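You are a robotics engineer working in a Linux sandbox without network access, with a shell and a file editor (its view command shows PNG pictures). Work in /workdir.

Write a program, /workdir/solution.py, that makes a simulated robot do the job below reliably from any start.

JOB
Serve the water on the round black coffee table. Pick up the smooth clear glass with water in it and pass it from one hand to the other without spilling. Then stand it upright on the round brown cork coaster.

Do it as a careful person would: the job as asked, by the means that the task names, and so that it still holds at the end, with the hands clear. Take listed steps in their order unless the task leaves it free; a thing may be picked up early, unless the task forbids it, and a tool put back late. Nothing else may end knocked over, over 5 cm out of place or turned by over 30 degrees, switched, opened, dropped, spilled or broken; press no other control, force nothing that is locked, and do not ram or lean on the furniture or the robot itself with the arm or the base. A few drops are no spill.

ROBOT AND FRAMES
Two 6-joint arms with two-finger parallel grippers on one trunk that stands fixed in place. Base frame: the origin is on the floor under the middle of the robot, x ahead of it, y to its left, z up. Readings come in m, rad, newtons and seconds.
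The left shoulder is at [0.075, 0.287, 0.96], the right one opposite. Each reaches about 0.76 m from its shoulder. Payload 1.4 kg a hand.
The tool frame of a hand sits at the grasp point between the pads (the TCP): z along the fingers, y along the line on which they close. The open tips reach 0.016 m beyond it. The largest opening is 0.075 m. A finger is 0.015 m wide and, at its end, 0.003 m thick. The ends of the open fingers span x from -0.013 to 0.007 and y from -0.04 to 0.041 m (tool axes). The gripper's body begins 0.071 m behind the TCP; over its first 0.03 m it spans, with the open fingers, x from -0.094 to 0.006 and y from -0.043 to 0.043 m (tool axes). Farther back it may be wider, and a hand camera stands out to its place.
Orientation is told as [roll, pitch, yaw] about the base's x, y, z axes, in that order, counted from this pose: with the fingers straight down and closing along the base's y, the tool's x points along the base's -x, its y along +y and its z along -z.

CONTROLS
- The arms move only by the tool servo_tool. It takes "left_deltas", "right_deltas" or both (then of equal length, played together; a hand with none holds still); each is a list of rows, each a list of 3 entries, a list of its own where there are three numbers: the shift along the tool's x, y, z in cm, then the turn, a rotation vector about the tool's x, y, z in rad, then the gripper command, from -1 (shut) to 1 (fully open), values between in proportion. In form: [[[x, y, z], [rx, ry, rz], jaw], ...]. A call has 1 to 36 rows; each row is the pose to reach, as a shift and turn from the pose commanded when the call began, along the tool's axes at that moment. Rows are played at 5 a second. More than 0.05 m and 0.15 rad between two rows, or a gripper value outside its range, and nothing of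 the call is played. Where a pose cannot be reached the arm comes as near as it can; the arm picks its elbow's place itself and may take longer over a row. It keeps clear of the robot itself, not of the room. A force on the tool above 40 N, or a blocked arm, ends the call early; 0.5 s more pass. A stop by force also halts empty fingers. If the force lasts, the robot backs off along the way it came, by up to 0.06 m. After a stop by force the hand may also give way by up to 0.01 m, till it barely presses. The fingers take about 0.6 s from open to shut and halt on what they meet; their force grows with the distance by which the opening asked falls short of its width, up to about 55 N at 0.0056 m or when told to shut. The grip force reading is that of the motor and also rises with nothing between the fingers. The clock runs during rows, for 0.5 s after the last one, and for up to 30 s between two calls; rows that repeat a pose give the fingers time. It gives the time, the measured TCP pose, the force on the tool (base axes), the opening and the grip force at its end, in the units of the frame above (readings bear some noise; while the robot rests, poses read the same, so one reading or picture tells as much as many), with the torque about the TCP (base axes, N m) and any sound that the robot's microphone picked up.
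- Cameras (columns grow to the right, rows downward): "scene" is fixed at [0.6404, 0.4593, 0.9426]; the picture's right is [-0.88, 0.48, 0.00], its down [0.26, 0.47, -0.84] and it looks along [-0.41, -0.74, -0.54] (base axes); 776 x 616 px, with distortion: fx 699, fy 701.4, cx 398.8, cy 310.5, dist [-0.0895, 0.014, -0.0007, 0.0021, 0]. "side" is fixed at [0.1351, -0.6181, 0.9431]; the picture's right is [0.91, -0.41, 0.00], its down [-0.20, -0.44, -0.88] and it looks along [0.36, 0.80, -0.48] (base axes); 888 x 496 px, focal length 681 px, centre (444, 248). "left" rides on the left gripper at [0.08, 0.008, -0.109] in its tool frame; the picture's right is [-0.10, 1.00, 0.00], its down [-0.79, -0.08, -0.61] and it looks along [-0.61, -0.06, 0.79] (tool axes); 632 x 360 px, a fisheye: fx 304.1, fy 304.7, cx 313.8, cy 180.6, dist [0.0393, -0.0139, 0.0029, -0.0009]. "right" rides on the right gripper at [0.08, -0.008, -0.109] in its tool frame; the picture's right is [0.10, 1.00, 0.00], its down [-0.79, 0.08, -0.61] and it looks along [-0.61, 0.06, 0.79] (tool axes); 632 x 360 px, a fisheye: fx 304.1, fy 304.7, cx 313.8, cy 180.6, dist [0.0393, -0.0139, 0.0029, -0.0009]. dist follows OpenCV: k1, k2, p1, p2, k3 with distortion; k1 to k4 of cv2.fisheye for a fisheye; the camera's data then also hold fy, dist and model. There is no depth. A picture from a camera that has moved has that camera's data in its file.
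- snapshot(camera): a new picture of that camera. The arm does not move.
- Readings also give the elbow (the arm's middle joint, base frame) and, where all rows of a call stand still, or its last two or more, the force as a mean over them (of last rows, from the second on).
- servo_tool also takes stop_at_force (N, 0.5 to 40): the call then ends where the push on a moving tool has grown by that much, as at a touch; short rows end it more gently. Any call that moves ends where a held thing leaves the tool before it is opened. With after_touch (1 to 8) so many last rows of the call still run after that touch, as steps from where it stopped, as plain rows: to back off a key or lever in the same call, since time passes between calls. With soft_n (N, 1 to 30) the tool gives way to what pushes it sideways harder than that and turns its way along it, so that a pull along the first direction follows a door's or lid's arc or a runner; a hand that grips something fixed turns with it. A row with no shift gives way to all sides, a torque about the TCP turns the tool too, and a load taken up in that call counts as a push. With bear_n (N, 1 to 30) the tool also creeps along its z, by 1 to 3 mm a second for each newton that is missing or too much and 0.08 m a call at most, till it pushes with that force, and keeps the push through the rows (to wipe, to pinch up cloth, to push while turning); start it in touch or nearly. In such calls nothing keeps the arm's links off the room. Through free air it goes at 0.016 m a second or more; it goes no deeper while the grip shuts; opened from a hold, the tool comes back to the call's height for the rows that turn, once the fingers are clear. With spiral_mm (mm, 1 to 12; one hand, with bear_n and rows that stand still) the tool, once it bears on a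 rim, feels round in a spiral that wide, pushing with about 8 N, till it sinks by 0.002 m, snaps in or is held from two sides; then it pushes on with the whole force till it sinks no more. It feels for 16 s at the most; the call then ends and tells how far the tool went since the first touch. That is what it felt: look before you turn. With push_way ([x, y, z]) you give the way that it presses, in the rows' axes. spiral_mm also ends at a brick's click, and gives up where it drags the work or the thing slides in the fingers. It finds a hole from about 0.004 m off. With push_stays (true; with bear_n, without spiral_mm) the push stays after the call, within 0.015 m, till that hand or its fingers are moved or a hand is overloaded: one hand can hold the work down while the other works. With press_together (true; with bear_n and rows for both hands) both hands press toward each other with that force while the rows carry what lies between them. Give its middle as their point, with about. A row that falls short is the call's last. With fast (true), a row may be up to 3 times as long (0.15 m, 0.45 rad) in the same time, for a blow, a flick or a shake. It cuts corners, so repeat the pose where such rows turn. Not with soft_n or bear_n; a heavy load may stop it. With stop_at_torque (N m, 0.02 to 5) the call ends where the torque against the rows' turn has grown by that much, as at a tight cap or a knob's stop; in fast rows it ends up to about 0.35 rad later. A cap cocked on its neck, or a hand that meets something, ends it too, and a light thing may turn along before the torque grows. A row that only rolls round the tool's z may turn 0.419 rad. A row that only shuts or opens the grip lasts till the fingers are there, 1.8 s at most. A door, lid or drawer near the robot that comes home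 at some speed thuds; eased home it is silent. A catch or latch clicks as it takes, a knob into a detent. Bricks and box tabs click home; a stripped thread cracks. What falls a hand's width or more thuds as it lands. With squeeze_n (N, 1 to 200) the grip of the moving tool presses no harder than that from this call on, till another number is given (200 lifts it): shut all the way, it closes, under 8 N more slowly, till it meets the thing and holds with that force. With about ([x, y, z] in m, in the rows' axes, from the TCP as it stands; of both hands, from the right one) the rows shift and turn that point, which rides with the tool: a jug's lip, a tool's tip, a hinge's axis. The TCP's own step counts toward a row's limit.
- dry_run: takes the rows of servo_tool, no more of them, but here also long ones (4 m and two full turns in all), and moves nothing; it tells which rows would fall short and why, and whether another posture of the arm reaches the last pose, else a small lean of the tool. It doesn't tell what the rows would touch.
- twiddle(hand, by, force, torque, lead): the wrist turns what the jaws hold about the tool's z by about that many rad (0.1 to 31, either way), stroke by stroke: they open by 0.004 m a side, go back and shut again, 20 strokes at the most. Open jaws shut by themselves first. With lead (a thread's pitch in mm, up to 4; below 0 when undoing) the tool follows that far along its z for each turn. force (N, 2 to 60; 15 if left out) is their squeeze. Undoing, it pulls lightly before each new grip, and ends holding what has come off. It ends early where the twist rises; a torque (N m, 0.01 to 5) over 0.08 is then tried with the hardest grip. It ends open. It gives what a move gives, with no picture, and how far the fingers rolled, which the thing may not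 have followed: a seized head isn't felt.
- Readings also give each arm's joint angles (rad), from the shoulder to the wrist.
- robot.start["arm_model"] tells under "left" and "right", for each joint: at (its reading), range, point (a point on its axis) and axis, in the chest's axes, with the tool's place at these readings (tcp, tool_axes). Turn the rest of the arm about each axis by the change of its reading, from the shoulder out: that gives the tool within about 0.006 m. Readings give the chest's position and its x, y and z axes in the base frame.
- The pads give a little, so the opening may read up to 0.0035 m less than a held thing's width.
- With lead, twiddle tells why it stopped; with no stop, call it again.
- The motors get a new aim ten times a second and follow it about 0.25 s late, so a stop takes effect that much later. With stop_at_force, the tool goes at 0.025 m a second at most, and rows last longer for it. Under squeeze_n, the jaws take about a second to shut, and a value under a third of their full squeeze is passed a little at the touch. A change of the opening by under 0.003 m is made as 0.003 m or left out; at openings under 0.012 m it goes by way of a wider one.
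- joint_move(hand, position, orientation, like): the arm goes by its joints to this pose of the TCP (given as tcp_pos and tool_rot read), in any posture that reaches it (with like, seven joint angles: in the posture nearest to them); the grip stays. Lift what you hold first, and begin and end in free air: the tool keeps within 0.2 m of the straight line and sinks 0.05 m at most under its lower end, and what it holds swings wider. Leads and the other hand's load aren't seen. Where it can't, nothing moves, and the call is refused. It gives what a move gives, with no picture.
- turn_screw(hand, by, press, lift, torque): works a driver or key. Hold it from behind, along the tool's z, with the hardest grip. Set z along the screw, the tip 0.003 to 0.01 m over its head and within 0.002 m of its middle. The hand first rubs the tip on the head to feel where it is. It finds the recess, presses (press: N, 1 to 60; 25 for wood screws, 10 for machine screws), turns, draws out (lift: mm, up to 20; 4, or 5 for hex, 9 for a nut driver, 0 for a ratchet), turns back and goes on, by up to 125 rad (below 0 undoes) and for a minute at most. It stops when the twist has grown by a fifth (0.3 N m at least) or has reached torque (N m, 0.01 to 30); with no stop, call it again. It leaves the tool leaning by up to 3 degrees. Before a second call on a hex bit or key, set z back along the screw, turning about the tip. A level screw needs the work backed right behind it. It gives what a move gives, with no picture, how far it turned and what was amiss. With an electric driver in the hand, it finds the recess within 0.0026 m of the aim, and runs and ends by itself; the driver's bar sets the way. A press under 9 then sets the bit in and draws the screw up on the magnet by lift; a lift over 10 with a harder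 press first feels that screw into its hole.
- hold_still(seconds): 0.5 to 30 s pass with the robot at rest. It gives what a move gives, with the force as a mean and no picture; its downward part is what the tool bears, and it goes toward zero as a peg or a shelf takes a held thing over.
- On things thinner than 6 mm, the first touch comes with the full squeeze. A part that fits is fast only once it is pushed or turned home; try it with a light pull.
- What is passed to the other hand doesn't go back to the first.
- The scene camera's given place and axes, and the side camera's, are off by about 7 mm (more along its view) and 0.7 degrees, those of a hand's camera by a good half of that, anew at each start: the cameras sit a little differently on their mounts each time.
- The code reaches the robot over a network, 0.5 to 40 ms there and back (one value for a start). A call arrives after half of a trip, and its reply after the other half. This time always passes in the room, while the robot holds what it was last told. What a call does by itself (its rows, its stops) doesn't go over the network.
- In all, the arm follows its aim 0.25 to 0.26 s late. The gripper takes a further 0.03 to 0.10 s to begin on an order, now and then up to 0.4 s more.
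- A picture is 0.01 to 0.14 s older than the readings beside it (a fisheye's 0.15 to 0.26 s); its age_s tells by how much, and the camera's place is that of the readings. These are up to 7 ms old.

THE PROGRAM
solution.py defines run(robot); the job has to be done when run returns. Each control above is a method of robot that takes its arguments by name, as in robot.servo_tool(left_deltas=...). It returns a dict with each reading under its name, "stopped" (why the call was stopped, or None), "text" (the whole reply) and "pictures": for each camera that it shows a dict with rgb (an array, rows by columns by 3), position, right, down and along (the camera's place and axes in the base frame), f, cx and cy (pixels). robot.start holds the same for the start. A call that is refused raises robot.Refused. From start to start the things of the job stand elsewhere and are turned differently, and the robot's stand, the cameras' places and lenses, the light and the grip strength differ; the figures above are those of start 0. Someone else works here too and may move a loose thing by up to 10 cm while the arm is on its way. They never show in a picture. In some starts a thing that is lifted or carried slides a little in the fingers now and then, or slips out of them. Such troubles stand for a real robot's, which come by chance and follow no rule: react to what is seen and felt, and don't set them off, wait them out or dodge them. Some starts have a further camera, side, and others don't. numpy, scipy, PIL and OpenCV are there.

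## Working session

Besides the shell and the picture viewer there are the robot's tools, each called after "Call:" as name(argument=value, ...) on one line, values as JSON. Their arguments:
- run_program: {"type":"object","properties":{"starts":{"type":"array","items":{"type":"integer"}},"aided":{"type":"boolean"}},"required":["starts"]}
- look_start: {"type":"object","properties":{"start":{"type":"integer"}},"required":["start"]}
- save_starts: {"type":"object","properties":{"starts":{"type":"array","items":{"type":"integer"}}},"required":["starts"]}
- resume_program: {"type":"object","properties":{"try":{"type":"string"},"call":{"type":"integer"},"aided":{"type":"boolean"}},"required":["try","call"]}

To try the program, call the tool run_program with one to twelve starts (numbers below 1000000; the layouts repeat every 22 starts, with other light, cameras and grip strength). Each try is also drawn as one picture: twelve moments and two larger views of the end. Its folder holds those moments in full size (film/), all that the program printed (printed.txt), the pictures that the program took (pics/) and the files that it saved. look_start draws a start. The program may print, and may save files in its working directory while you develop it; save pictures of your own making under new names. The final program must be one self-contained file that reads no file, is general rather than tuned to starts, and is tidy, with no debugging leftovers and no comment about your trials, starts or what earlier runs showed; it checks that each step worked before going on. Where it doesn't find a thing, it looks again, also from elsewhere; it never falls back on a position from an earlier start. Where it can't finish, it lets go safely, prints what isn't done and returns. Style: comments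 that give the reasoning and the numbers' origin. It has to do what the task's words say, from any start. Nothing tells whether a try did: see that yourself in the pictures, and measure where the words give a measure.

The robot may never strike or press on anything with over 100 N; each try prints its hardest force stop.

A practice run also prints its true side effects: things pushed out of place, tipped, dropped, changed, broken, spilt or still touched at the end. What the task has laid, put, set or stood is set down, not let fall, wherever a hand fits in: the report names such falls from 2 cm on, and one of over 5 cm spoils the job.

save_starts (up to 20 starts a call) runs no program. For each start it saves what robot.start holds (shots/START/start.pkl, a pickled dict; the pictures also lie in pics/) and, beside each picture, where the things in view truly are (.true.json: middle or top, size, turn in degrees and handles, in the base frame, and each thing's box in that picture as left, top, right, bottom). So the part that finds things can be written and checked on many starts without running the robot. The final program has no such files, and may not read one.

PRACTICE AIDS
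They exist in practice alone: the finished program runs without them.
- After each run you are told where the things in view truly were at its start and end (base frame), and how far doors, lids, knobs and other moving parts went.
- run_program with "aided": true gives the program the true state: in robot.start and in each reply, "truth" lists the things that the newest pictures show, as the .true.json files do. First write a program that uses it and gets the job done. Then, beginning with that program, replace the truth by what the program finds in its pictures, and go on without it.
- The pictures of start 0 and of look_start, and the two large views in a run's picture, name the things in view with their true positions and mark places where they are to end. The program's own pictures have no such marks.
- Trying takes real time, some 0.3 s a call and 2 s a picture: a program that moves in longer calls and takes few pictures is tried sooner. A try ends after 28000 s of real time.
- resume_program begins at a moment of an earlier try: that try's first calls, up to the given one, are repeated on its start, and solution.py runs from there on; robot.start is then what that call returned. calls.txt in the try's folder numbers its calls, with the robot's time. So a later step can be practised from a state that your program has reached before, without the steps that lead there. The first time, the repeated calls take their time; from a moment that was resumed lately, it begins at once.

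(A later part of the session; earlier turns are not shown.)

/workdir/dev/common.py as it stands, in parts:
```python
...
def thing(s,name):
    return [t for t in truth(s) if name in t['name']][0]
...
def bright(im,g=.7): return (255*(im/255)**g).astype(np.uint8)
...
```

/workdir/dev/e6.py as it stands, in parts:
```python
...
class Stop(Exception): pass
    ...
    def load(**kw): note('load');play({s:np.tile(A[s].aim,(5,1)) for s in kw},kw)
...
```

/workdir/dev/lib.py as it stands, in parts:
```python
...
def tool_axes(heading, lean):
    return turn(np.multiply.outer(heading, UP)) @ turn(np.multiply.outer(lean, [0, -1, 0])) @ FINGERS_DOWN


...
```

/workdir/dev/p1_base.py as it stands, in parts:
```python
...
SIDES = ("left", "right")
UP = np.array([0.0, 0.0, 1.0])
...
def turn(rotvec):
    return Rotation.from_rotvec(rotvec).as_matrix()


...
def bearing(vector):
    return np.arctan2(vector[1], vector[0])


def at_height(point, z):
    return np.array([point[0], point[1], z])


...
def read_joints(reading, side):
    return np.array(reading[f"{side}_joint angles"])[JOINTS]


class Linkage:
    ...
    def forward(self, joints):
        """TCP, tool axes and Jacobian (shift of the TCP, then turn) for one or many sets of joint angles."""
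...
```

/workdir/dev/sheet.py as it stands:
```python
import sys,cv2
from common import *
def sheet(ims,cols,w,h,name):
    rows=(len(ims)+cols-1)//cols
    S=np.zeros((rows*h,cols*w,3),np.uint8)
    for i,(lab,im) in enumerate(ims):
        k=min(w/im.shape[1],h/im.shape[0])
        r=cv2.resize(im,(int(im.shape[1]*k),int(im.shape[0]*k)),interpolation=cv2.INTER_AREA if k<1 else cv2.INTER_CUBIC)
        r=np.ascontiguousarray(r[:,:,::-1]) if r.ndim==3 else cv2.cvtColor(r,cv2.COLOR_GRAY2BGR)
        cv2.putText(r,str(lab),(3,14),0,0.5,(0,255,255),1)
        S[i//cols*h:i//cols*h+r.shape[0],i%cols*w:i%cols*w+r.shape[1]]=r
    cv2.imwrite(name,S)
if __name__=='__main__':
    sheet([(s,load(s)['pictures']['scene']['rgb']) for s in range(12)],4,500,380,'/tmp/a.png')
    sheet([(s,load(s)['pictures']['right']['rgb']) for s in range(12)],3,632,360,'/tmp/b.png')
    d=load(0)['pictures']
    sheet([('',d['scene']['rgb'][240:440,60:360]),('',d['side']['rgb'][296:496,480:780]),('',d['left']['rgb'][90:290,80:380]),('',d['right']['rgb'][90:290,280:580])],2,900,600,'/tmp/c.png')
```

Call:
run_program(starts=[100,101,102,103,104,105,106,107,108,109,110,3], aided=true)

```text
start 100: the program ran to its end; ended at 101 s after 83 calls; force stops 0; side effects: none; picture: runs/008_start100/film.png
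truly, at the start (base frame, m): used clear glass middle [0.57, -0.058, 0.484], turned -89.0 degrees; coaster middle [0.463, 0.039, 0.428], turned 9.0 degrees; used paper cup middle [0.506, 0.156, 0.464], turned 55.0 degrees; used smoked glass middle [0.631, 0.222, 0.486], turned 90.0 degrees; used amber glass middle [0.725, 0.0, 0.486], turned 90.0 degrees; used paper cup middle [0.701, 0.148, 0.464], turned -150.0 degrees
truly, at the end (base frame, m): used clear glass middle [0.472, 0.043, 0.49], turned -19.0 degrees; coaster middle [0.463, 0.039, 0.428], turned 9.0 degrees; used paper cup middle [0.506, 0.156, 0.464], turned 55.0 degrees; used smoked glass middle [0.631, 0.222, 0.486], turned 90.0 degrees; used amber glass middle [0.725, 0.0, 0.486], turned 90.0 degrees; used paper cup middle [0.701, 0.148, 0.464], turned -150.0 degrees; round coffee table middle [0.601, 0.06, 0.212], turned 90.0 degrees
reach right [ 0.54  0.55  0.55  0.56  0.56  0.55  0.51  0.46  0.36 -1.   -1.   -1.
 -1.  ] [ 0.32  1.53  0.24  1.25  1.35 -1.11]
score 0.58 ['scene', 'right', 'left', 'side']
right w 0.0105 [2]
left w 0.0076 [4]
right w 0.0266 [6]
left w 0.0295 [0]
cpu 3

start 101: the program ran to its end; ended at 25 s after 27 calls; force stops 0; side effects: none; picture: runs/008_start101/film.png
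truly, at the start (base frame, m): used clear glass middle [0.397, 0.12, 0.484], turned 40.0 degrees; coaster middle [0.367, 0.244, 0.428], turned -142.0 degrees; used paper cup middle [0.492, 0.294, 0.464], turned 10.0 degrees; used smoked glass middle [0.627, 0.252, 0.486], turned 45.0 degrees
truly, at the end (base frame, m): used clear glass middle [0.397, 0.12, 0.484], turned 40.0 degrees; coaster middle [0.367, 0.244, 0.428], turned -142.0 degrees; used amber glass middle [0.536, 0.028, 0.486], turned 45.0 degrees; used paper cup middle [0.492, 0.294, 0.464], turned 10.0 degrees; used paper cup middle [0.624, 0.15, 0.464], turned 165.0 degrees; round coffee table middle [0.491, 0.159, 0.212], turned 45.0 degrees; used smoked glass middle [0.627, 0.252, 0.486], turned 45.0 degrees
score 0.63 ['scene', 'right', 'left', 'side']
right w 0.0 [0]
cpu 3

start 102: the program ran to its end; ended at 101 s after 83 calls; force stops 0; side effects: none; picture: runs/008_start102/film.png
truly, at the start (base frame, m): used clear glass middle [0.576, -0.004, 0.484], turned -90.0 degrees; coaster middle [0.42, 0.051, 0.428], turned 48.0 degrees; used paper cup middle [0.596, 0.132, 0.464], turned 10.0 degrees; used amber glass middle [0.639, -0.133, 0.486], turned 45.0 degrees; used paper cup middle [0.727, -0.011, 0.464], turned 165.0 degrees
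truly, at the end (base frame, m): used clear glass middle [0.434, 0.047, 0.49], turned -44.0 degrees; coaster middle [0.42, 0.05, 0.428], turned 48.0 degrees; used amber glass middle [0.639, -0.133, 0.486], turned 45.0 degrees; used paper cup middle [0.596, 0.132, 0.464], turned 10.0 degrees; used paper cup middle [0.727, -0.011, 0.464], turned 165.0 degrees; used smoked glass middle [0.73, 0.091, 0.486], turned 45.0 degrees; round coffee table middle [0.595, -0.002, 0.212], turned 45.0 degrees
score 0.44 ['scene', 'right', 'left', 'side']
right w 0.0119 [2]
left w 0.008 [8]
right w 0.0259 [5]
left w 0.0304 [0]
cpu 3

start 103: the program ran to its end; ended at 103 s after 83 calls; force stops 0; side effects: none; picture: runs/008_start103/film.png
truly, at the start (base frame, m): used clear glass middle [0.494, -0.226, 0.484], turned 84.0 degrees; coaster middle [0.419, 0.035, 0.428], turned -41.0 degrees; used paper cup middle [0.579, 0.066, 0.464], turned 10.0 degrees; used amber glass middle [0.622, -0.199, 0.486], turned 45.0 degrees; used smoked glass middle [0.713, 0.024, 0.486], turned 45.0 degrees; used paper cup middle [0.71, -0.077, 0.464], turned 165.0 degrees; round coffee table middle [0.578, -0.069, 0.212], turned 45.0 degrees
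truly, at the end (base frame, m): used clear glass middle [0.429, 0.029, 0.49], turned 126.0 degrees; coaster middle [0.42, 0.034, 0.428], turned -40.0 degrees; used paper cup middle [0.579, 0.066, 0.464], turned 10.0 degrees; used amber glass middle [0.622, -0.199, 0.486], turned 45.0 degrees; used paper cup middle [0.71, -0.077, 0.464], turned 165.0 degrees; used smoked glass middle [0.713, 0.024, 0.486], turned 45.0 degrees; round coffee table middle [0.578, -0.069, 0.212], turned 45.0 degrees
score 0.36 ['scene', 'right', 'left', 'side']
right w 0.0077 [2]
left w 0.007 [0]
right w 0.0265 [1]
left w 0.0299 [0]
cpu 3

start 104: the program ran to its end; ended at 102 s after 83 calls; force stops 0; side effects: none; picture: runs/008_start104/film.png
truly, at the start (base frame, m): used clear glass middle [0.615, -0.091, 0.484], turned 130.0 degrees; coaster middle [0.503, 0.069, 0.428], turned -142.0 degrees; used amber glass middle [0.728, -0.115, 0.486], turned 45.0 degrees; used paper cup middle [0.684, 0.15, 0.464], turned 10.0 degrees
truly, at the end (base frame, m): used clear glass middle [0.506, 0.079, 0.49], turned -160.0 degrees; coaster middle [0.504, 0.069, 0.428], turned -142.0 degrees; used paper cup middle [0.684, 0.15, 0.464], turned 10.0 degrees; used amber glass middle [0.728, -0.115, 0.486], turned 45.0 degrees; used smoked glass middle [0.819, 0.108, 0.486], turned 45.0 degrees; round coffee table middle [0.683, 0.015, 0.212], turned 45.0 degrees; used paper cup middle [0.816, 0.007, 0.464], turned 165.0 degrees
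reach left [ 0.39  0.39  0.39  0.37  0.33 -1.   -1.   -1.   -1.   -1.   -1.   -1.
 -1.  ] [ 0.26  1.49  0.24  1.32  1.47 -0.71]
reach right [ 0.23  0.21 -1.   -1.   -1.   -1.   -1.   -1.   -1.   -1.   -1.   -1.
 -1.  ] [ 0.39  1.47  0.24  1.4   1.54 -0.37]
score 0.30 ['scene', 'right', 'left', 'side']
right w 0.012 [2]
left w 0.0068 [10]
right w 0.0264 [10]
left w 0.0304 [2]
cpu 3

start 105: the program ran to its end; ended at 101 s after 83 calls; force stops 0; side effects: none; picture: runs/008_start105/film.png
truly, at the start (base frame, m): used clear glass middle [0.375, -0.036, 0.484], turned -155.0 degrees; coaster middle [0.503, 0.034, 0.428], turned -38.0 degrees; used paper cup middle [0.551, 0.164, 0.464], turned 10.0 degrees; used amber glass middle [0.595, -0.101, 0.486], turned 45.0 degrees; used smoked glass middle [0.686, 0.123, 0.486], turned 45.0 degrees; used paper cup middle [0.683, 0.021, 0.464], turned 165.0 degrees; round coffee table middle [0.55, 0.03, 0.212], turned 45.0 degrees
truly, at the end (base frame, m): used clear glass middle [0.527, 0.031, 0.49], turned -127.0 degrees; coaster middle [0.504, 0.033, 0.428], turned -38.0 degrees; used paper cup middle [0.551, 0.164, 0.464], turned 10.0 degrees; used amber glass middle [0.595, -0.101, 0.486], turned 45.0 degrees; used paper cup middle [0.683, 0.021, 0.464], turned 165.0 degrees; used smoked glass middle [0.686, 0.123, 0.486], turned 45.0 degrees; round coffee table middle [0.55, 0.03, 0.212], turned 45.0 degrees
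score 0.48 ['scene', 'right', 'left', 'side']
right w 0.0099 [2]
left w 0.0058 [7]
right w 0.0265 [8]
left w 0.0302 [0]
cpu 3

start 106: the program ran to its end; ended at 22 s after 27 calls; force stops 0; side effects: none; picture: runs/008_start106/film.png
truly, at the start (base frame, m): used clear glass middle [0.296, -0.094, 0.484], turned -57.0 degrees; coaster middle [0.392, -0.023, 0.428], turned -134.0 degrees; used paper cup middle [0.499, 0.036, 0.464], turned 10.0 degrees; used amber glass middle [0.543, -0.229, 0.486], turned 45.0 degrees; used smoked glass middle [0.634, -0.005, 0.486], turned 45.0 degrees; used paper cup middle [0.631, -0.107, 0.464], turned 165.0 degrees
truly, at the end (base frame, m): used clear glass middle [0.296, -0.094, 0.484], turned -57.0 degrees; coaster middle [0.392, -0.023, 0.428], turned -134.0 degrees; used paper cup middle [0.499, 0.036, 0.464], turned 10.0 degrees; used amber glass middle [0.543, -0.229, 0.486], turned 45.0 degrees; used smoked glass middle [0.634, -0.005, 0.486], turned 45.0 degrees; used paper cup middle [0.631, -0.107, 0.464], turned 165.0 degrees; round coffee table middle [0.498, -0.098, 0.212], turned 45.0 degrees
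score 0.58 ['scene', 'right', 'left', 'side']
right w 0.0 [0]
cpu 3

start 107: the program ran to its end; ended at 106 s after 88 calls; force stops 0; side effects: none; picture: runs/008_start107/film.png
truly, at the start (base frame, m): used clear glass middle [0.544, -0.028, 0.484], turned -14.0 degrees; coaster middle [0.568, 0.139, 0.428], turned 125.0 degrees; used paper cup middle [0.718, 0.184, 0.464], turned 10.0 degrees
truly, at the end (base frame, m): used clear glass middle [0.582, 0.141, 0.49], turned 58.0 degrees; coaster middle [0.569, 0.139, 0.428], turned 125.0 degrees; used paper cup middle [0.718, 0.184, 0.464], turned 10.0 degrees; used amber glass middle [0.762, -0.081, 0.486], turned 45.0 degrees; used smoked glass middle [0.852, 0.142, 0.486], turned 45.0 degrees; used paper cup middle [0.849, 0.041, 0.464], turned 165.0 degrees; round coffee table middle [0.717, 0.049, 0.212], turned 45.0 degrees
reach right [ 0.88  0.84  0.76  0.67  0.56  0.42  0.22 -1.   -1.   -1.   -1.  ] [ 0.44  1.37  0.45  1.31  1.57 -0.17]
reach left [ 0.29  0.28  0.25 -1.   -1.   -1.   -1.   -1.   -1.   -1.   -1.   -1.
 -1.  ] [ 0.26  1.47  0.24  1.37  1.52 -0.49]
reach right [ 0.19 -1.   -1.   -1.   -1.   -1.   -1.   -1.   -1.   -1.   -1.   -1.
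 -1.  ] [ 0.42  1.46  0.24  1.39  1.56 -0.32]
score 0.38 ['scene', 'right', 'left', 'side']
moved
right w 0.0107 [3]
left w 0.0046 [12]
right w 0.0258 [10]
left w 0.0302 [0]
cpu 4

start 108: the program ran to its end; ended at 33 s after 34 calls; force stops 0; side effects: used clear glass was let fall 2 cm into its place; picture: runs/008_start108/film.png
truly, at the start (base frame, m): used clear glass middle [0.517, -0.059, 0.484], turned -37.0 degrees; coaster middle [0.553, 0.078, 0.428], turned -74.0 degrees; used amber glass middle [0.549, -0.228, 0.486], turned 0.0 degrees; used paper cup middle [0.697, -0.204, 0.464], turned 120.0 degrees; used smoked glass middle [0.771, -0.134, 0.486], turned 0.0 degrees; used paper cup middle [0.706, -0.01, 0.464], turned -35.0 degrees; round coffee table middle [0.61, -0.104, 0.212], turned 0.0 degrees
truly, at the end (base frame, m): used clear glass middle [0.552, -0.068, 0.484], turned -64.0 degrees; coaster middle [0.553, 0.078, 0.428], turned -74.0 degrees; used amber glass middle [0.549, -0.228, 0.486], turned 0.0 degrees; used paper cup middle [0.706, -0.01, 0.464], turned -35.0 degrees; used paper cup middle [0.697, -0.204, 0.464], turned 120.0 degrees; used smoked glass middle [0.771, -0.134, 0.486], turned 0.0 degrees; round coffee table middle [0.61, -0.104, 0.212], turned 0.0 degrees
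reach left [ 0.41  0.41  0.41  0.41  0.38  0.29 -1.   -1.   -1.   -1.   -1.   -1.
 -1.  ] [ 0.44  1.54  0.17  1.32  1.43 -0.82]
score 0.60 ['scene', 'right', 'left', 'side']
right w 0.0112 [3]
STOP stopped in row 11 (right hand): the held thing left the tool; the commanded pose is now the measured one
cpu 3

start 109: the program ran to its end; ended at 103 s after 83 calls; force stops 0; side effects: none; picture: runs/008_start109/film.png
truly, at the start (base frame, m): used clear glass middle [0.494, -0.167, 0.484], turned -47.0 degrees; coaster middle [0.449, 0.036, 0.428], turned -4.0 degrees; used paper cup middle [0.608, 0.074, 0.464], turned 10.0 degrees; used amber glass middle [0.651, -0.192, 0.486], turned 45.0 degrees; used smoked glass middle [0.742, 0.032, 0.486], turned 45.0 degrees; used paper cup middle [0.739, -0.07, 0.464], turned 165.0 degrees
truly, at the end (base frame, m): used clear glass middle [0.456, 0.037, 0.49], turned 9.0 degrees; coaster middle [0.45, 0.035, 0.428], turned -4.0 degrees; used paper cup middle [0.608, 0.074, 0.464], turned 10.0 degrees; used amber glass middle [0.651, -0.192, 0.486], turned 45.0 degrees; used smoked glass middle [0.742, 0.032, 0.486], turned 45.0 degrees; used paper cup middle [0.739, -0.07, 0.464], turned 165.0 degrees; round coffee table middle [0.607, -0.061, 0.212], turned 45.0 degrees
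score 0.52 ['scene', 'right', 'left', 'side']
right w 0.0116 [1]
left w 0.0065 [5]
right w 0.0264 [5]
left w 0.0302 [0]
cpu 3

start 110: the program ran to its end; ended at 103 s after 83 calls; force stops 0; side effects: none; picture: runs/008_start110/film.png
truly, at the start (base frame, m): used clear glass middle [0.474, -0.224, 0.484], turned -46.0 degrees; coaster middle [0.468, -0.021, 0.428], turned 9.0 degrees; used paper cup middle [0.547, 0.083, 0.464], turned 10.0 degrees; used amber glass middle [0.591, -0.182, 0.486], turned 45.0 degrees; used smoked glass middle [0.681, 0.042, 0.486], turned 45.0 degrees; used paper cup middle [0.678, -0.06, 0.464], turned 165.0 degrees
truly, at the end (base frame, m): used clear glass middle [0.474, -0.024, 0.49], turned 8.0 degrees; coaster middle [0.469, -0.022, 0.428], turned 9.0 degrees; used paper cup middle [0.547, 0.083, 0.464], turned 10.0 degrees; used amber glass middle [0.591, -0.182, 0.486], turned 45.0 degrees; used smoked glass middle [0.681, 0.042, 0.486], turned 45.0 degrees; used paper cup middle [0.678, -0.06, 0.464], turned 165.0 degrees; round coffee table middle [0.546, -0.051, 0.212], turned 45.0 degrees
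score 0.51 ['scene', 'right', 'left', 'side']
right w 0.0092 [2]
left w 0.0069 [2]
right w 0.0258 [2]
left w 0.0296 [0]
cpu 3

start 3: the program ran to its end; ended at 32 s after 34 calls; force stops 0; side effects: none; picture: runs/008_start3/film.png
truly, at the start (base frame, m): used clear glass middle [0.485, -0.126, 0.484], turned 66.0 degrees; coaster middle [0.438, 0.057, 0.428], turned 126.0 degrees; used amber glass middle [0.635, -0.141, 0.486], turned 45.0 degrees; used paper cup middle [0.591, 0.124, 0.464], turned 10.0 degrees; used smoked glass middle [0.726, 0.082, 0.486], turned 45.0 degrees; used paper cup middle [0.723, -0.019, 0.464], turned 165.0 degrees
truly, at the end (base frame, m): used clear glass middle [0.537, -0.129, 0.484], turned 48.0 degrees; coaster middle [0.438, 0.057, 0.428], turned 126.0 degrees; used amber glass middle [0.635, -0.141, 0.486], turned 45.0 degrees; used paper cup middle [0.723, -0.019, 0.464], turned 165.0 degrees; used paper cup middle [0.591, 0.124, 0.464], turned 10.0 degrees; used smoked glass middle [0.726, 0.082, 0.486], turned 45.0 degrees; round coffee table middle [0.59, -0.011, 0.212], turned 45.0 degrees
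score 0.58 ['scene', 'right', 'left', 'side']
right w 0.0112 [2]
STOP stopped in row 9 (right hand): the held thing left the tool; the commanded pose is now the measured one
cpu 3
```

```bash
cd /workdir/dev; cat > an1.py <<'EOF'
import sys
from sheet import *;from lib import *
np.set_printoptions(formatter={'float':'{:4.0f}'.format},linewidth=190)
for r in sys.argv[1:]:
    print(r);L=pickle.load(open(f'../runs/{r}/log.pkl','rb'));K={s:Linkage(L[0][2],s) for s in SIDES};off=None;tag=''
    for m,kw,d,t in L:
        if m=='servo_tool': last=d
        if m=='note' and t=='found': off=at_height(kw['C']-thing(int(r.split('start')[1])%22,'coaster')['centre'],0)
        if m=='note' and not kw: tag+=' '+t
        if m=='note' and t=='state' and off is not None:
            g=[x for x in last['truth'] if 'clear' in x['name']][0];out='%11s'%tag[-11:];tag=''
            for s in ('right','left'):
                e=kw[s]['err'][6:];p,R,_=K[s].forward(read_joints(last,s)+e);h=bearing(R[:,2]);rel=1000*(g['centre']+off-p)@turn(h*UP)
                if np.linalg.norm(rel)<150: out+=' |%s %s ln %4.1f rl %4.1f w %4.1f e %s'%(s[0],rel,np.degrees(np.arccos(-R[2,2])),np.degrees(R[2,1]),1000*last[s+'_gripper_width'],1000*(p-K[s].forward(kw[s]['aim']+e)[0])@turn(h*UP))
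            print(out,g['tilt'],g['centre'])
EOF
python an1.py 008_start{101,106,108,3,105}
```

```text
008_start101
rvey survey 0 [0.397, 0.12, 0.484]
        far 0 [0.397, 0.12, 0.484]
            0 [0.397, 0.12, 0.484]
            0 [0.397, 0.12, 0.484]
      hover 0 [0.397, 0.12, 0.484]
            0 [0.397, 0.12, 0.484]
            0 [0.397, 0.12, 0.484]
       down 0 [0.397, 0.12, 0.484]
008_start106
rvey survey 0 [0.296, -0.094, 0.484]
        far 0 [0.296, -0.094, 0.484]
            0 [0.296, -0.094, 0.484]
            0 [0.296, -0.094, 0.484]
      hover 0 [0.296, -0.094, 0.484]
            0 [0.296, -0.094, 0.484]
            0 [0.296, -0.094, 0.484]
       down 0 [0.296, -0.094, 0.484]
008_start108
rvey survey |r [  30   32 -120] ln 61.9 rl -0.4 w 38.1 e [   0    1    0] 0 [0.517, -0.059, 0.484]
        far |r [   2   33  -86] ln 61.9 rl -0.4 w 38.1 e [  -1   -1    1] 0 [0.517, -0.059, 0.484]
            |r [  -1   31  -84] ln 62.0 rl  0.2 w 38.1 e [   2    1   -1] 0 [0.517, -0.059, 0.484]
            |r [   1   33  -84] ln 61.8 rl  0.4 w 38.1 e [  -1   -0   -1] 0 [0.517, -0.059, 0.484]
      hover |r [  -1   34  -54] ln 62.6 rl -0.2 w 38.1 e [   2   -2    4] 0 [0.517, -0.059, 0.484]
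            |r [  -3   34  -54] ln 62.6 rl -0.4 w 38.1 e [   4   -1    4] 0 [0.517, -0.059, 0.484]
            |r [  -3   36  -54] ln 62.7 rl -0.5 w 38.1 e [   3   -3    4] 0 [0.517, -0.059, 0.484]
       down |r [  -5   33  -53] ln 62.7 rl -0.4 w 11.2 e [   3   -3    4] 3 [0.518, -0.063, 0.485]
  shut load |r [  -5   33  -54] ln 63.0 rl  0.0 w 10.9 e [   3   -5    6] 4 [0.519, -0.063, 0.486]
            |r [  14   -1 -108] ln 61.5 rl  0.0 w  0.0 e [  -4   -2   -2] 0 [0.552, -0.068, 0.484]
008_start3
rvey survey |r [  30   33 -120] ln 61.9 rl  0.1 w 37.9 e [   0    1    0] 0 [0.485, -0.126, 0.484]
        far |r [  -0   33  -87] ln 62.3 rl -0.1 w 37.9 e [   0    1    2] 0 [0.485, -0.126, 0.484]
            |r [  -1   34  -85] ln 62.1 rl -0.1 w 37.9 e [   1   -1    0] 0 [0.485, -0.126, 0.484]
            |r [  -0   33  -85] ln 61.9 rl  0.0 w 37.9 e [   1   -0   -0] 0 [0.485, -0.126, 0.484]
      hover |r [   1   31  -47] ln 61.6 rl  0.5 w 37.9 e [  -1    2   -3] 0 [0.485, -0.126, 0.484]
            |r [   0   34  -49] ln 62.1 rl  0.0 w 37.9 e [  -0   -1   -1] 0 [0.485, -0.126, 0.484]
            |r [   0   34  -49] ln 62.1 rl  0.0 w 37.9 e [  -0   -1   -1] 0 [0.485, -0.126, 0.484]
       down |r [  -1   32  -49] ln 62.1 rl -0.1 w 11.2 e [  -1   -1   -0] 2 [0.486, -0.129, 0.485]
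  shut load |r [  -1   31  -51] ln 62.3 rl -0.3 w 10.5 e [  -0   -1    2] 2 [0.487, -0.129, 0.485]
            |r [  19   -7 -113] ln 63.3 rl -1.4 w  0.0 e [   4   -6    3] 0 [0.537, -0.129, 0.484]
008_start105
rvey survey |r [  32   35 -120] ln 61.9 rl -0.2 w 38.0 e [  -1   -1    0] 0 [0.375, -0.036, 0.484]
        far |r [   3   34  -85] ln 61.8 rl  0.0 w 38.0 e [  -2   -1    0] 0 [0.375, -0.036, 0.484]
            |r [   0   33  -85] ln 62.1 rl -0.1 w 38.0 e [   1    0   -0] 0 [0.375, -0.036, 0.484]
            |r [   2   32  -84] ln 61.9 rl  0.2 w 38.0 e [  -1    2   -1] 0 [0.375, -0.036, 0.484]
      hover |r [   2   34  -51] ln 62.1 rl -0.3 w 38.0 e [  -1   -0    1] 0 [0.375, -0.036, 0.484]
            |r [   0   33  -51] ln 62.1 rl  0.2 w 38.0 e [   2    1    1] 0 [0.375, -0.036, 0.484]
            |r [   1   35  -51] ln 62.2 rl -0.3 w 38.2 e [   1   -3    1] 0 [0.376, -0.036, 0.484]
       down |r [  -2   31  -50] ln 62.4 rl -0.2 w  9.9 e [   1   -2    1] 2 [0.379, -0.039, 0.485]
  shut load |r [  -2   31  -52] ln 62.7 rl -0.1 w  9.5 e [   2   -2    3] 2 [0.38, -0.038, 0.485]
            |r [   1   32  -51] ln 62.1 rl  0.6 w  8.5 e [  -2    2   -6] 4 [0.374, -0.038, 0.537]
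            |r [   0   31  -52] ln 61.6 rl -0.1 w  8.5 e [  -1    1    0] 3 [0.376, -0.038, 0.542]
            |r [   0   31  -53] ln 62.3 rl -0.6 w  8.5 e [   2   -3    3] 3 [0.381, -0.036, 0.544]
ft wigright |r [   1   33  -53] ln 61.8 rl -0.3 w  8.5 e [   1   -1    1] 3 [0.377, -0.035, 0.542]
   wigright |r [   1   30  -52] ln 62.3 rl -0.3 w  8.5 e [   2   -1    3] 4 [0.379, -0.035, 0.545]
            |r [  -1   31  -54] ln 62.2 rl -0.7 w  8.5 e [   1   -4    7] 3 [0.449, 0.034, 0.554]
            |r [  -1   32  -53] ln 61.8 rl  0.5 w  8.5 e [   1    1   -2] 3 [0.443, 0.033, 0.546]
            |r [   0   34  -53] ln 61.8 rl  0.3 w  8.5 e [  -2    0   -2] 3 [0.442, 0.032, 0.546]
   wigright |r [   1   35  -53] ln 61.4 rl  0.8 w  8.3 e [  -2    4   -7] 3 [0.437, 0.033, 0.541]
   wigright |r [   5   33  -54] ln 62.5 rl -0.3 w  7.4 e [  -0   -2    1] 8 [0.445, 0.039, 0.548]
            |r [   5   33  -54] ln 62.5 rl -0.3 w  7.4 e [  -0   -2    1] |l [  46   36  -95] ln 61.9 rl -0.5 w 38.0 e [  -1   -0    2] 8 [0.445, 0.039, 0.548]
       lfar |r [   5   33  -54] ln 62.5 rl -0.3 w  7.2 e [  -0   -2    1] |l [  -1   36  -89] ln 61.9 rl -0.3 w 38.0 e [  -1   -1    1] 8 [0.445, 0.039, 0.548]
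            |r [   5   33  -54] ln 62.5 rl -0.3 w  7.2 e [  -0   -2    1] |l [  -2   35  -87] ln 61.9 rl  0.0 w 38.0 e [   0    0   -1] 8 [0.445, 0.039, 0.548]
            |r [   5   33  -54] ln 62.5 rl -0.3 w  7.2 e [  -0   -2    1] |l [  -3   35  -88] ln 62.1 rl  0.4 w 38.0 e [   1    0    0] 8 [0.445, 0.039, 0.548]
     lhover |r [   6   34  -54] ln 62.1 rl -0.4 w  7.2 e [  -1   -3   -0] |l [  -4   33  -57] ln 62.4 rl  0.7 w 38.0 e [   2    2    3] 8 [0.445, 0.039, 0.547]
            |r [   4   33  -55] ln 61.9 rl -0.4 w  7.2 e [  -0   -3   -0] |l [  -4   33  -58] ln 62.7 rl  0.6 w 38.0 e [   3    3    3] 8 [0.446, 0.038, 0.546]
            |r [   5   33  -54] ln 61.8 rl -0.3 w  7.2 e [   0   -2   -1] |l [  -3   33  -56] ln 62.4 rl  1.0 w 38.0 e [   1    2    1] 8 [0.445, 0.039, 0.546]
      ldown |r [   5   32  -55] ln 61.3 rl -1.1 w  7.4 e [   1   -1   -3] |l [  -5   36  -60] ln 63.0 rl  0.0 w  5.8 e [   2   -1    2] 7 [0.445, 0.04, 0.543]
 lshut load |r [   6   32  -54] ln 61.3 rl -1.2 w  7.4 e [   0   -0   -5] |l [  -6   35  -61] ln 63.0 rl -0.1 w  5.8 e [   2   -1    2] 7 [0.444, 0.041, 0.542]
            |r [  10   33  -59] ln 61.5 rl -0.7 w 26.5 e [   1    1   -4] |l [  -7   35  -61] ln 61.9 rl -0.8 w  5.8 e [  -1   -3   -2] 8 [0.442, 0.045, 0.538]
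      ropen |r [  21   31  -90] ln 61.9 rl  0.1 w 26.5 e [   0    2   -3] |l [  -7   35  -61] ln 61.9 rl -0.7 w  5.6 e [  -1   -3   -2] 8 [0.442, 0.045, 0.538]
            |l [  -7   35  -61] ln 61.9 rl -0.7 w  5.6 e [  -2   -3   -2] 8 [0.442, 0.045, 0.538]
            |l [  -9   37  -62] ln 61.3 rl -0.8 w  5.6 e [  -2   -3   -3] 8 [0.443, 0.047, 0.536]
            |l [  -6   36  -61] ln 61.8 rl  0.4 w  5.6 e [  -1    2   -1] 8 [0.448, 0.045, 0.539]
    wigleft |l [  -6   36  -61] ln 61.7 rl  0.3 w  5.6 e [  -1   -0   -2] 8 [0.446, 0.044, 0.538]
    wigleft |l [  -9   37  -61] ln 62.1 rl  0.2 w  5.6 e [  -1    1    1] 8 [0.448, 0.047, 0.541]
            |l [  -7   38  -62] ln 61.8 rl  0.2 w  5.6 e [  -2    2    1] 8 [0.505, 0.045, 0.509]
    wigleft |l [  -6   36  -63] ln 61.3 rl  0.1 w  5.6 e [  -2   -1   -5] 9 [0.501, 0.043, 0.502]
    wigleft |l [   1   40  -64] ln 62.2 rl  0.5 w  4.3 e [  -1    3    2] 5 [0.512, 0.039, 0.508]
            |l [   0   40  -64] ln 61.7 rl -0.3 w  4.3 e [  -1   -1   -1] 5 [0.508, 0.037, 0.505]
            |l [   0   40  -65] ln 61.8 rl  0.1 w  4.3 e [   0   -0   -1] 5 [0.509, 0.037, 0.504]
       over |l [   4   42  -63] ln 64.3 rl  1.7 w  4.3 e [  12    7   15] 5 [0.524, 0.028, 0.492]
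       load |l [   4   43  -61] ln 64.5 rl  1.3 w  4.3 e [  12    5   13] 5 [0.524, 0.027, 0.492]
        set |l [   4   48  -61] ln 64.1 rl  1.2 w 30.2 e [  10    5   11] 0 [0.527, 0.031, 0.49]
            |l [  22   53 -127] ln 62.3 rl  0.3 w 30.2 e [   1    0   -3] 0 [0.527, 0.031, 0.49]
end wigleft |l [  23   54 -125] ln 61.7 rl  0.1 w 30.2 e [   0   -1   -5] 0 [0.527, 0.031, 0.49]
    wigleft |l [  22   53 -129] ln 62.4 rl  0.6 w 30.2 e [   2    0   -1] 0 [0.527, 0.031, 0.49]
   wigright |l [  21   54 -129] ln 62.3 rl  0.5 w 30.2 e [   2   -1   -1] 0 [0.527, 0.031, 0.49]
   wigright |l [  22   55 -128] ln 62.3 rl  0.4 w 30.2 e [   1   -1   -2] 0 [0.527, 0.031, 0.49]
```

```bash
cd /workdir/dev; cat > an4.py <<'EOF'
import sys
from sheet import *;from lib import *
np.set_printoptions(formatter={'float':'{:4.0f}'.format},linewidth=190)
for r in sys.argv[1:]:
    print(r);L=pickle.load(open(f'../runs/{r}/log.pkl','rb'));K={s:Linkage(L[0][2],s) for s in SIDES};off=None;tag='';prev={}
    for m,kw,d,t in L:
        if m=='servo_tool': last=d
        if m=='note' and t=='found': off=at_height(kw['C']-thing(int(r.split('start')[1])%22,'coaster')['centre'],0)
        if m=='note' and not kw: tag=t
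        if m=='note' and t=='state' and off is not None:
            g=[x for x in last['truth'] if 'clear' in x['name']][0]
            for s in ('right','left'):
                e=kw[s]['err'][6:];p,R,_=K[s].forward(read_joints(last,s)+e);rel=1000*(g['centre']+off-p)@R@tool_axes(0,np.radians(62)).T;w=1000*last[s+'_gripper_width']
                if 2<w<20:
                    v=np.r_[rel,g['tilt'],3*w]
                    if s not in prev or abs(v-prev[s]).max()>2.5: print('  %5.1f %9s'%(last['clock'],tag),s[0],rel,'w %.1f'%w,g['tilt'],g['foot_top_z']);prev[s]=v
EOF
python an4.py 008_start{100,102,103,104,105,107,109,110}
python - <<'EOF'
import pickle,numpy as np
from lib import *
L=pickle.load(open('/workdir/runs/008_start107/log.pkl','rb'))
for m,kw,d,t in L[:45]:
    if m=='servo_tool': print(d['clock'],d['right_tcp_pos'],d['left_tcp_pos'],[x['centre'] for x in d['truth'] if 'clear' in x['name']])
np.set_printoptions(formatter={'float':'{:5.1f}'.format},linewidth=190)
D={s:[] for s in SIDES}
for r in (100,102,103,104,105,107,109,110):
    L=pickle.load(open(f'/workdir/runs/008_start{r}/log.pkl','rb'));tag='';pair=[]
    for m,kw,d,t in L:
        if m=='servo_tool': last=d
        if m=='note' and not kw: tag=t
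        if m=='note' and t=='state' and tag.startswith('wig'):
            s=tag[3:];tag='';pair.append(kw[s]['cmd']-read_joints(last,s))
            if len(pair)==2:
                D[s].append([np.mean(pair,0),(pair[1]-pair[0])/2*[1,1,-1,1,1,1],kw[s]['lev']*kw[s]['load'],np.full(6,r)]);pair=[]
for s in SIDES:
    e,f,l,r=np.moveaxis(np.array(D[s]),1,0)
    print(s,'fric',f.mean(0)*1e3,f.std(0)*1e3)
    for j in range(6):
        A=np.c_[l[:,j],np.ones(len(l))];x=np.linalg.lstsq(A,e[:,j],rcond=1e-3)[0];print(j,x*1e3,'%.1f'%(1e3*np.std(A@x-e[:,j])),(1e3*(e[:,j]-A@x)).round().astype(int))
EOF
```

```text
008_start100
   27.2      down r [  -1   32  -49] w 10.5 2 [0.425, 0.545]
   28.7      load r [   3   33  -51] w 8.9 5 [0.423, 0.549]
   41.2  wigright r [   0   30  -52] w 8.7 4 [0.487, 0.612]
   43.1  wigright r [   1   34  -53] w 8.7 4 [0.487, 0.612]
   47.3  wigright r [  -0   30  -51] w 8.7 5 [0.495, 0.621]
   58.8    lhover r [   2   33  -52] w 8.5 3 [0.486, 0.61]
   60.5     ldown r [   2   30  -53] w 8.9 4 [0.483, 0.606]
   60.5     ldown l [  -5   31  -60] w 7.6 4 [0.483, 0.606]
   69.4     ropen l [  -7   29  -63] w 7.6 5 [0.469, 0.596]
   76.8   wigleft l [  -9   31  -62] w 7.6 3 [0.449, 0.572]
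008_start102
   27.2      down r [  -9   33  -51] w 11.9 2 [0.424, 0.545]
   28.8      load r [  -4   34  -53] w 9.8 5 [0.423, 0.549]
   35.8  wigright r [  -4   37  -54] w 9.8 4 [0.477, 0.601]
   37.9  wigright r [   2   33  -53] w 8.0 10 [0.482, 0.615]
   41.6  wigright r [   3   36  -55] w 8.0 9 [0.479, 0.61]
   45.6  wigright r [   6   37  -54] w 8.0 9 [0.482, 0.614]
   50.7  wigright r [   5   34  -53] w 8.0 10 [0.489, 0.622]
   61.1     ldown l [  -8   34  -56] w 8.0 8 [0.481, 0.613]
   62.7      load r [   8   36  -54] w 8.0 8 [0.48, 0.611]
   64.2      load l [   1   36  -59] w 5.3 5 [0.468, 0.595]
   82.4   wigleft l [  -2   37  -60] w 5.3 5 [0.447, 0.573]
008_start103
   27.7      down r [  13   32  -49] w 7.7 2 [0.424, 0.546]
   43.5  wigright r [  -0   25  -55] w 7.6 1 [0.49, 0.609]
   63.0     ldown r [   3   26  -55] w 7.6 0 [0.485, 0.603]
   63.0     ldown l [  -2   31  -59] w 7.0 0 [0.485, 0.603]
   87.9      over l [  -2   31  -59] w 6.8 3 [0.429, 0.553]
008_start104
   26.9      down r [  -0   33  -49] w 12.0 2 [0.425, 0.545]
   31.1      load r [  13   37  -52] w 6.4 10 [0.47, 0.604]
   35.0  wigright r [  14   39  -53] w 6.4 10 [0.477, 0.61]
   37.2  wigright r [  14   34  -50] w 6.4 11 [0.486, 0.62]
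   41.7  wigright r [  10   31  -51] w 6.4 10 [0.485, 0.618]
   60.9     ldown l [ -12   32  -55] w 6.8 10 [0.482, 0.614]
   62.5      load r [  13   30  -51] w 6.4 10 [0.48, 0.613]
   77.8   wigleft l [ -10   36  -58] w 6.4 11 [0.446, 0.578]
   80.0   wigleft l [  -9   32  -60] w 6.4 11 [0.441, 0.574]
   82.1   wigleft l [ -10   35  -58] w 6.4 10 [0.448, 0.579]
   86.5      over l [  -8   35  -58] w 6.4 8 [0.429, 0.557]
008_start105
   27.5      down r [  -3   31  -50] w 9.9 2 [0.424, 0.546]
   31.8      load r [   1   32  -52] w 8.5 4 [0.475, 0.598]
   46.6  wigright r [   5   33  -54] w 7.4 8 [0.483, 0.613]
   60.0     ldown l [  -6   36  -60] w 5.8 7 [0.478, 0.607]
   61.6      load r [   7   33  -54] w 7.4 7 [0.477, 0.607]
   74.2   wigleft l [  -9   37  -61] w 5.6 8 [0.476, 0.606]
   79.1   wigleft l [  -6   36  -63] w 5.6 9 [0.436, 0.568]
   81.2   wigleft l [   1   40  -65] w 4.3 5 [0.445, 0.571]
008_start107
   30.4      down r [  -2   33  -49] w 10.7 3 [0.424, 0.547]
   44.5  wigright r [  12   34  -52] w 5.8 13 [0.485, 0.617]
   48.5  wigright r [  13   36  -52] w 5.8 13 [0.477, 0.608]
   50.6  wigright r [  12   33  -52] w 5.8 14 [0.481, 0.613]
   63.9     ldown l [ -10   35  -61] w 4.6 12 [0.476, 0.609]
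   65.5      load l [  -9   30  -65] w 3.5 12 [0.473, 0.605]
   67.3      load l [  -6   33  -65] w 2.6 10 [0.473, 0.602]
   78.4   wigleft l [  -7   36  -65] w 2.6 10 [0.472, 0.602]
   82.5   wigleft l [  -3   33  -65] w 2.6 9 [0.442, 0.571]
   91.2      over l [  -3   32  -65] w 2.3 6 [0.429, 0.556]
008_start109
   26.8      down r [  -9   37  -51] w 11.6 1 [0.424, 0.545]
   31.1      load r [   1   39  -55] w 7.4 6 [0.467, 0.596]
   45.6  wigright r [   4   42  -56] w 7.4 6 [0.476, 0.604]
   57.4    lhover r [   2   39  -56] w 7.4 6 [0.481, 0.609]
   61.0     ldown l [  -2   31  -60] w 6.5 5 [0.48, 0.605]
   75.8   wigleft l [  -6   34  -59] w 6.3 5 [0.479, 0.603]
   80.2   wigleft l [  -3   32  -60] w 6.3 5 [0.443, 0.568]
   82.3   wigleft l [  -4   34  -60] w 6.3 5 [0.449, 0.572]
008_start110
   27.4      down r [   2   31  -50] w 9.2 2 [0.425, 0.545]
   29.0      load r [   6   31  -51] w 8.0 4 [0.423, 0.548]
   35.8  wigright r [   6   34  -51] w 8.0 3 [0.481, 0.604]
   42.3  wigright r [  -1   30  -53] w 8.0 3 [0.491, 0.614]
   46.3  wigright r [   1   34  -54] w 8.0 3 [0.481, 0.604]
   48.5  wigright r [  -1   31  -53] w 8.0 3 [0.488, 0.612]
   61.8     ldown r [   2   31  -54] w 8.2 2 [0.484, 0.605]
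   61.8     ldown l [  -2   30  -59] w 6.9 2 [0.484, 0.605]
   76.5   wigleft l [  -5   31  -60] w 6.7 3 [0.478, 0.6]
3.0 [0.5042, -0.1063, 0.7629] [0.5185, 0.1586, 0.7787] [[0.544, -0.028, 0.484]]
6.2 [0.6172, -0.1702, 0.727] [0.6114, 0.2439, 0.7306] [[0.544, -0.028, 0.484]]
8.4 [0.6181, -0.1345, 0.704] [0.5864, 0.2129, 0.6935] [[0.544, -0.028, 0.484]]
11.0 [0.4768, -0.0812, 0.6672] [0.4625, 0.1401, 0.6685] [[0.544, -0.028, 0.484]]
17.6 [0.5551, -0.0707, 0.5971] [0.3971, 0.2301, 0.6801] [[0.544, -0.028, 0.484]]
19.6 [0.5758, -0.0471, 0.5618] [0.3971, 0.2301, 0.6801] [[0.544, -0.028, 0.484]]
20.6 [0.5703, -0.0489, 0.5569] [0.3971, 0.2302, 0.6801] [[0.544, -0.028, 0.484]]
21.5 [0.5745, -0.0477, 0.5621] [0.3971, 0.2302, 0.6801] [[0.544, -0.028, 0.484]]
22.7 [0.5799, -0.0446, 0.5656] [0.3971, 0.2302, 0.6801] [[0.544, -0.028, 0.484]]
23.6 [0.5773, -0.0448, 0.5648] [0.3971, 0.2302, 0.6801] [[0.544, -0.028, 0.484]]
24.6 [0.5763, -0.0464, 0.5607] [0.3971, 0.2302, 0.68] [[0.544, -0.028, 0.484]]
left fric [  4.0  13.1   4.7   5.2   8.3   5.2] [  1.2   2.2   2.7   3.7   2.3   2.1]
0 [  0.0   0.3] 2.1 [-1  0 -1 -1  0 -1  1 -1  1  0  0  9 -1  0  1 -2  1 -1  0  0  1 -2 -2 -2]
1 [ 24.4  -6.9] 6.3 [  1  -4   5   3  -1   5   3  -3   2  -1  -1 -27   1  -1   3   5  -1   5  -2  -3   2   2   2   5]
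2 [ 28.9  -2.5] 5.2 [  2   8   4   1  -1   0  -2   1   5   4   0 -20  -2  -2   4  -3  -4  -1   6   1   4  -1  -4  -1]
3 [359.9  10.6] 19.8 [ -9   1 -13 -15  -1 -11  -5   3 -10  -5   7  90   0   6 -10  -3   6  -7  -9   3 -15  -3   7  -8]
4 [310.7   1.7] 5.8 [-2  0 -2 -4 -2 -5  3 -3 -2  3  0 25  2 -6  1  1  1  0  4  0 -3 -2 -4 -6]
5 [271.9   0.3] 2.8 [ 3 -3  1  6  1  0  3 -3 -1 -1  3  4 -4 -5  1 -3  0 -1  4  0 -1  0 -2 -3]
right fric [  4.2  15.2   5.7   6.2   8.9   3.6] [  1.2   2.6   2.8   3.9   2.2   2.8]
0 [  0.0  -0.5] 5.9 [  1   0   0   2   3   3   1   1   1   1   1   1   0   4   3   1  -1 -28   1   1  -1   1   1   3]
1 [ 61.6   9.0] 16.6 [  0   1 -10   3  -2 -12  -4   0  -8   4   2 -11  -1  -2  -7   1   0  76   2  -2 -12  -4   0 -13]
2 [-45.4 -18.8] 27.4 [  -6   -1   14   -7    2   15    9    1   13   -6   -3   14    5    5   15   -2   -2 -126    4    7   17   10    4   18]
3 [485.0  20.3] 32.1 [  9  -8 -12  11  -3 -16  -2   0 -14   6  -1 -13   3  -8 -16   7  -7 148  -9 -11 -22  -8  -9 -24]
4 [230.3  -6.3] 11.4 [  3  -4   4   3  -1   8   3   1   5   3  -1   8  -2   1   4   6  -4 -52   2  -3   6  -1   1   9]
5 [852.3 -17.4] 24.6 [   1    2   14   -1    3   19   -5   -7   14   -1   -1   12   -2    1   17    2    3 -112    1    3   15    2   -2   21]
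```

```bash
cd /workdir/dev; cat > shows2.py <<'EOF'
import sys
from sheet import *
ims=[]
for r in sys.argv[1:]:
  L=pickle.load(open(f'../runs/{r}/log.pkl','rb'));tag=''
  for m,kw,d,t in L:
    if m=='note' and not kw: tag=t
    if m=='note' and t=='found': print(r,{k:kw[k].round(3) for k in 'gCT'})
    if m=='snapshot' and tag=='survey': ims.append((r+' '+kw['camera'],bright(d['pictures'][kw['camera']]['rgb'])))
sheet(ims,5,400,228,'/tmp/a.png')
EOF
python shows2.py 008_start{101,106,107}
```

```text
008_start101 {'g': array([0.394, 0.123, 0.543]), 'C': array([0.362, 0.247, 0.431]), 'T': array([0.487, 0.163, 0.425])}
008_start106 {'g': array([ 0.288, -0.096,  0.543]), 'C': array([ 0.384, -0.025,  0.431]), 'T': array([ 0.491, -0.101,  0.425])}
008_start107 {'g': array([ 0.558, -0.03 ,  0.543]), 'C': array([0.583, 0.138, 0.431]), 'T': array([0.732, 0.047, 0.425])}
```

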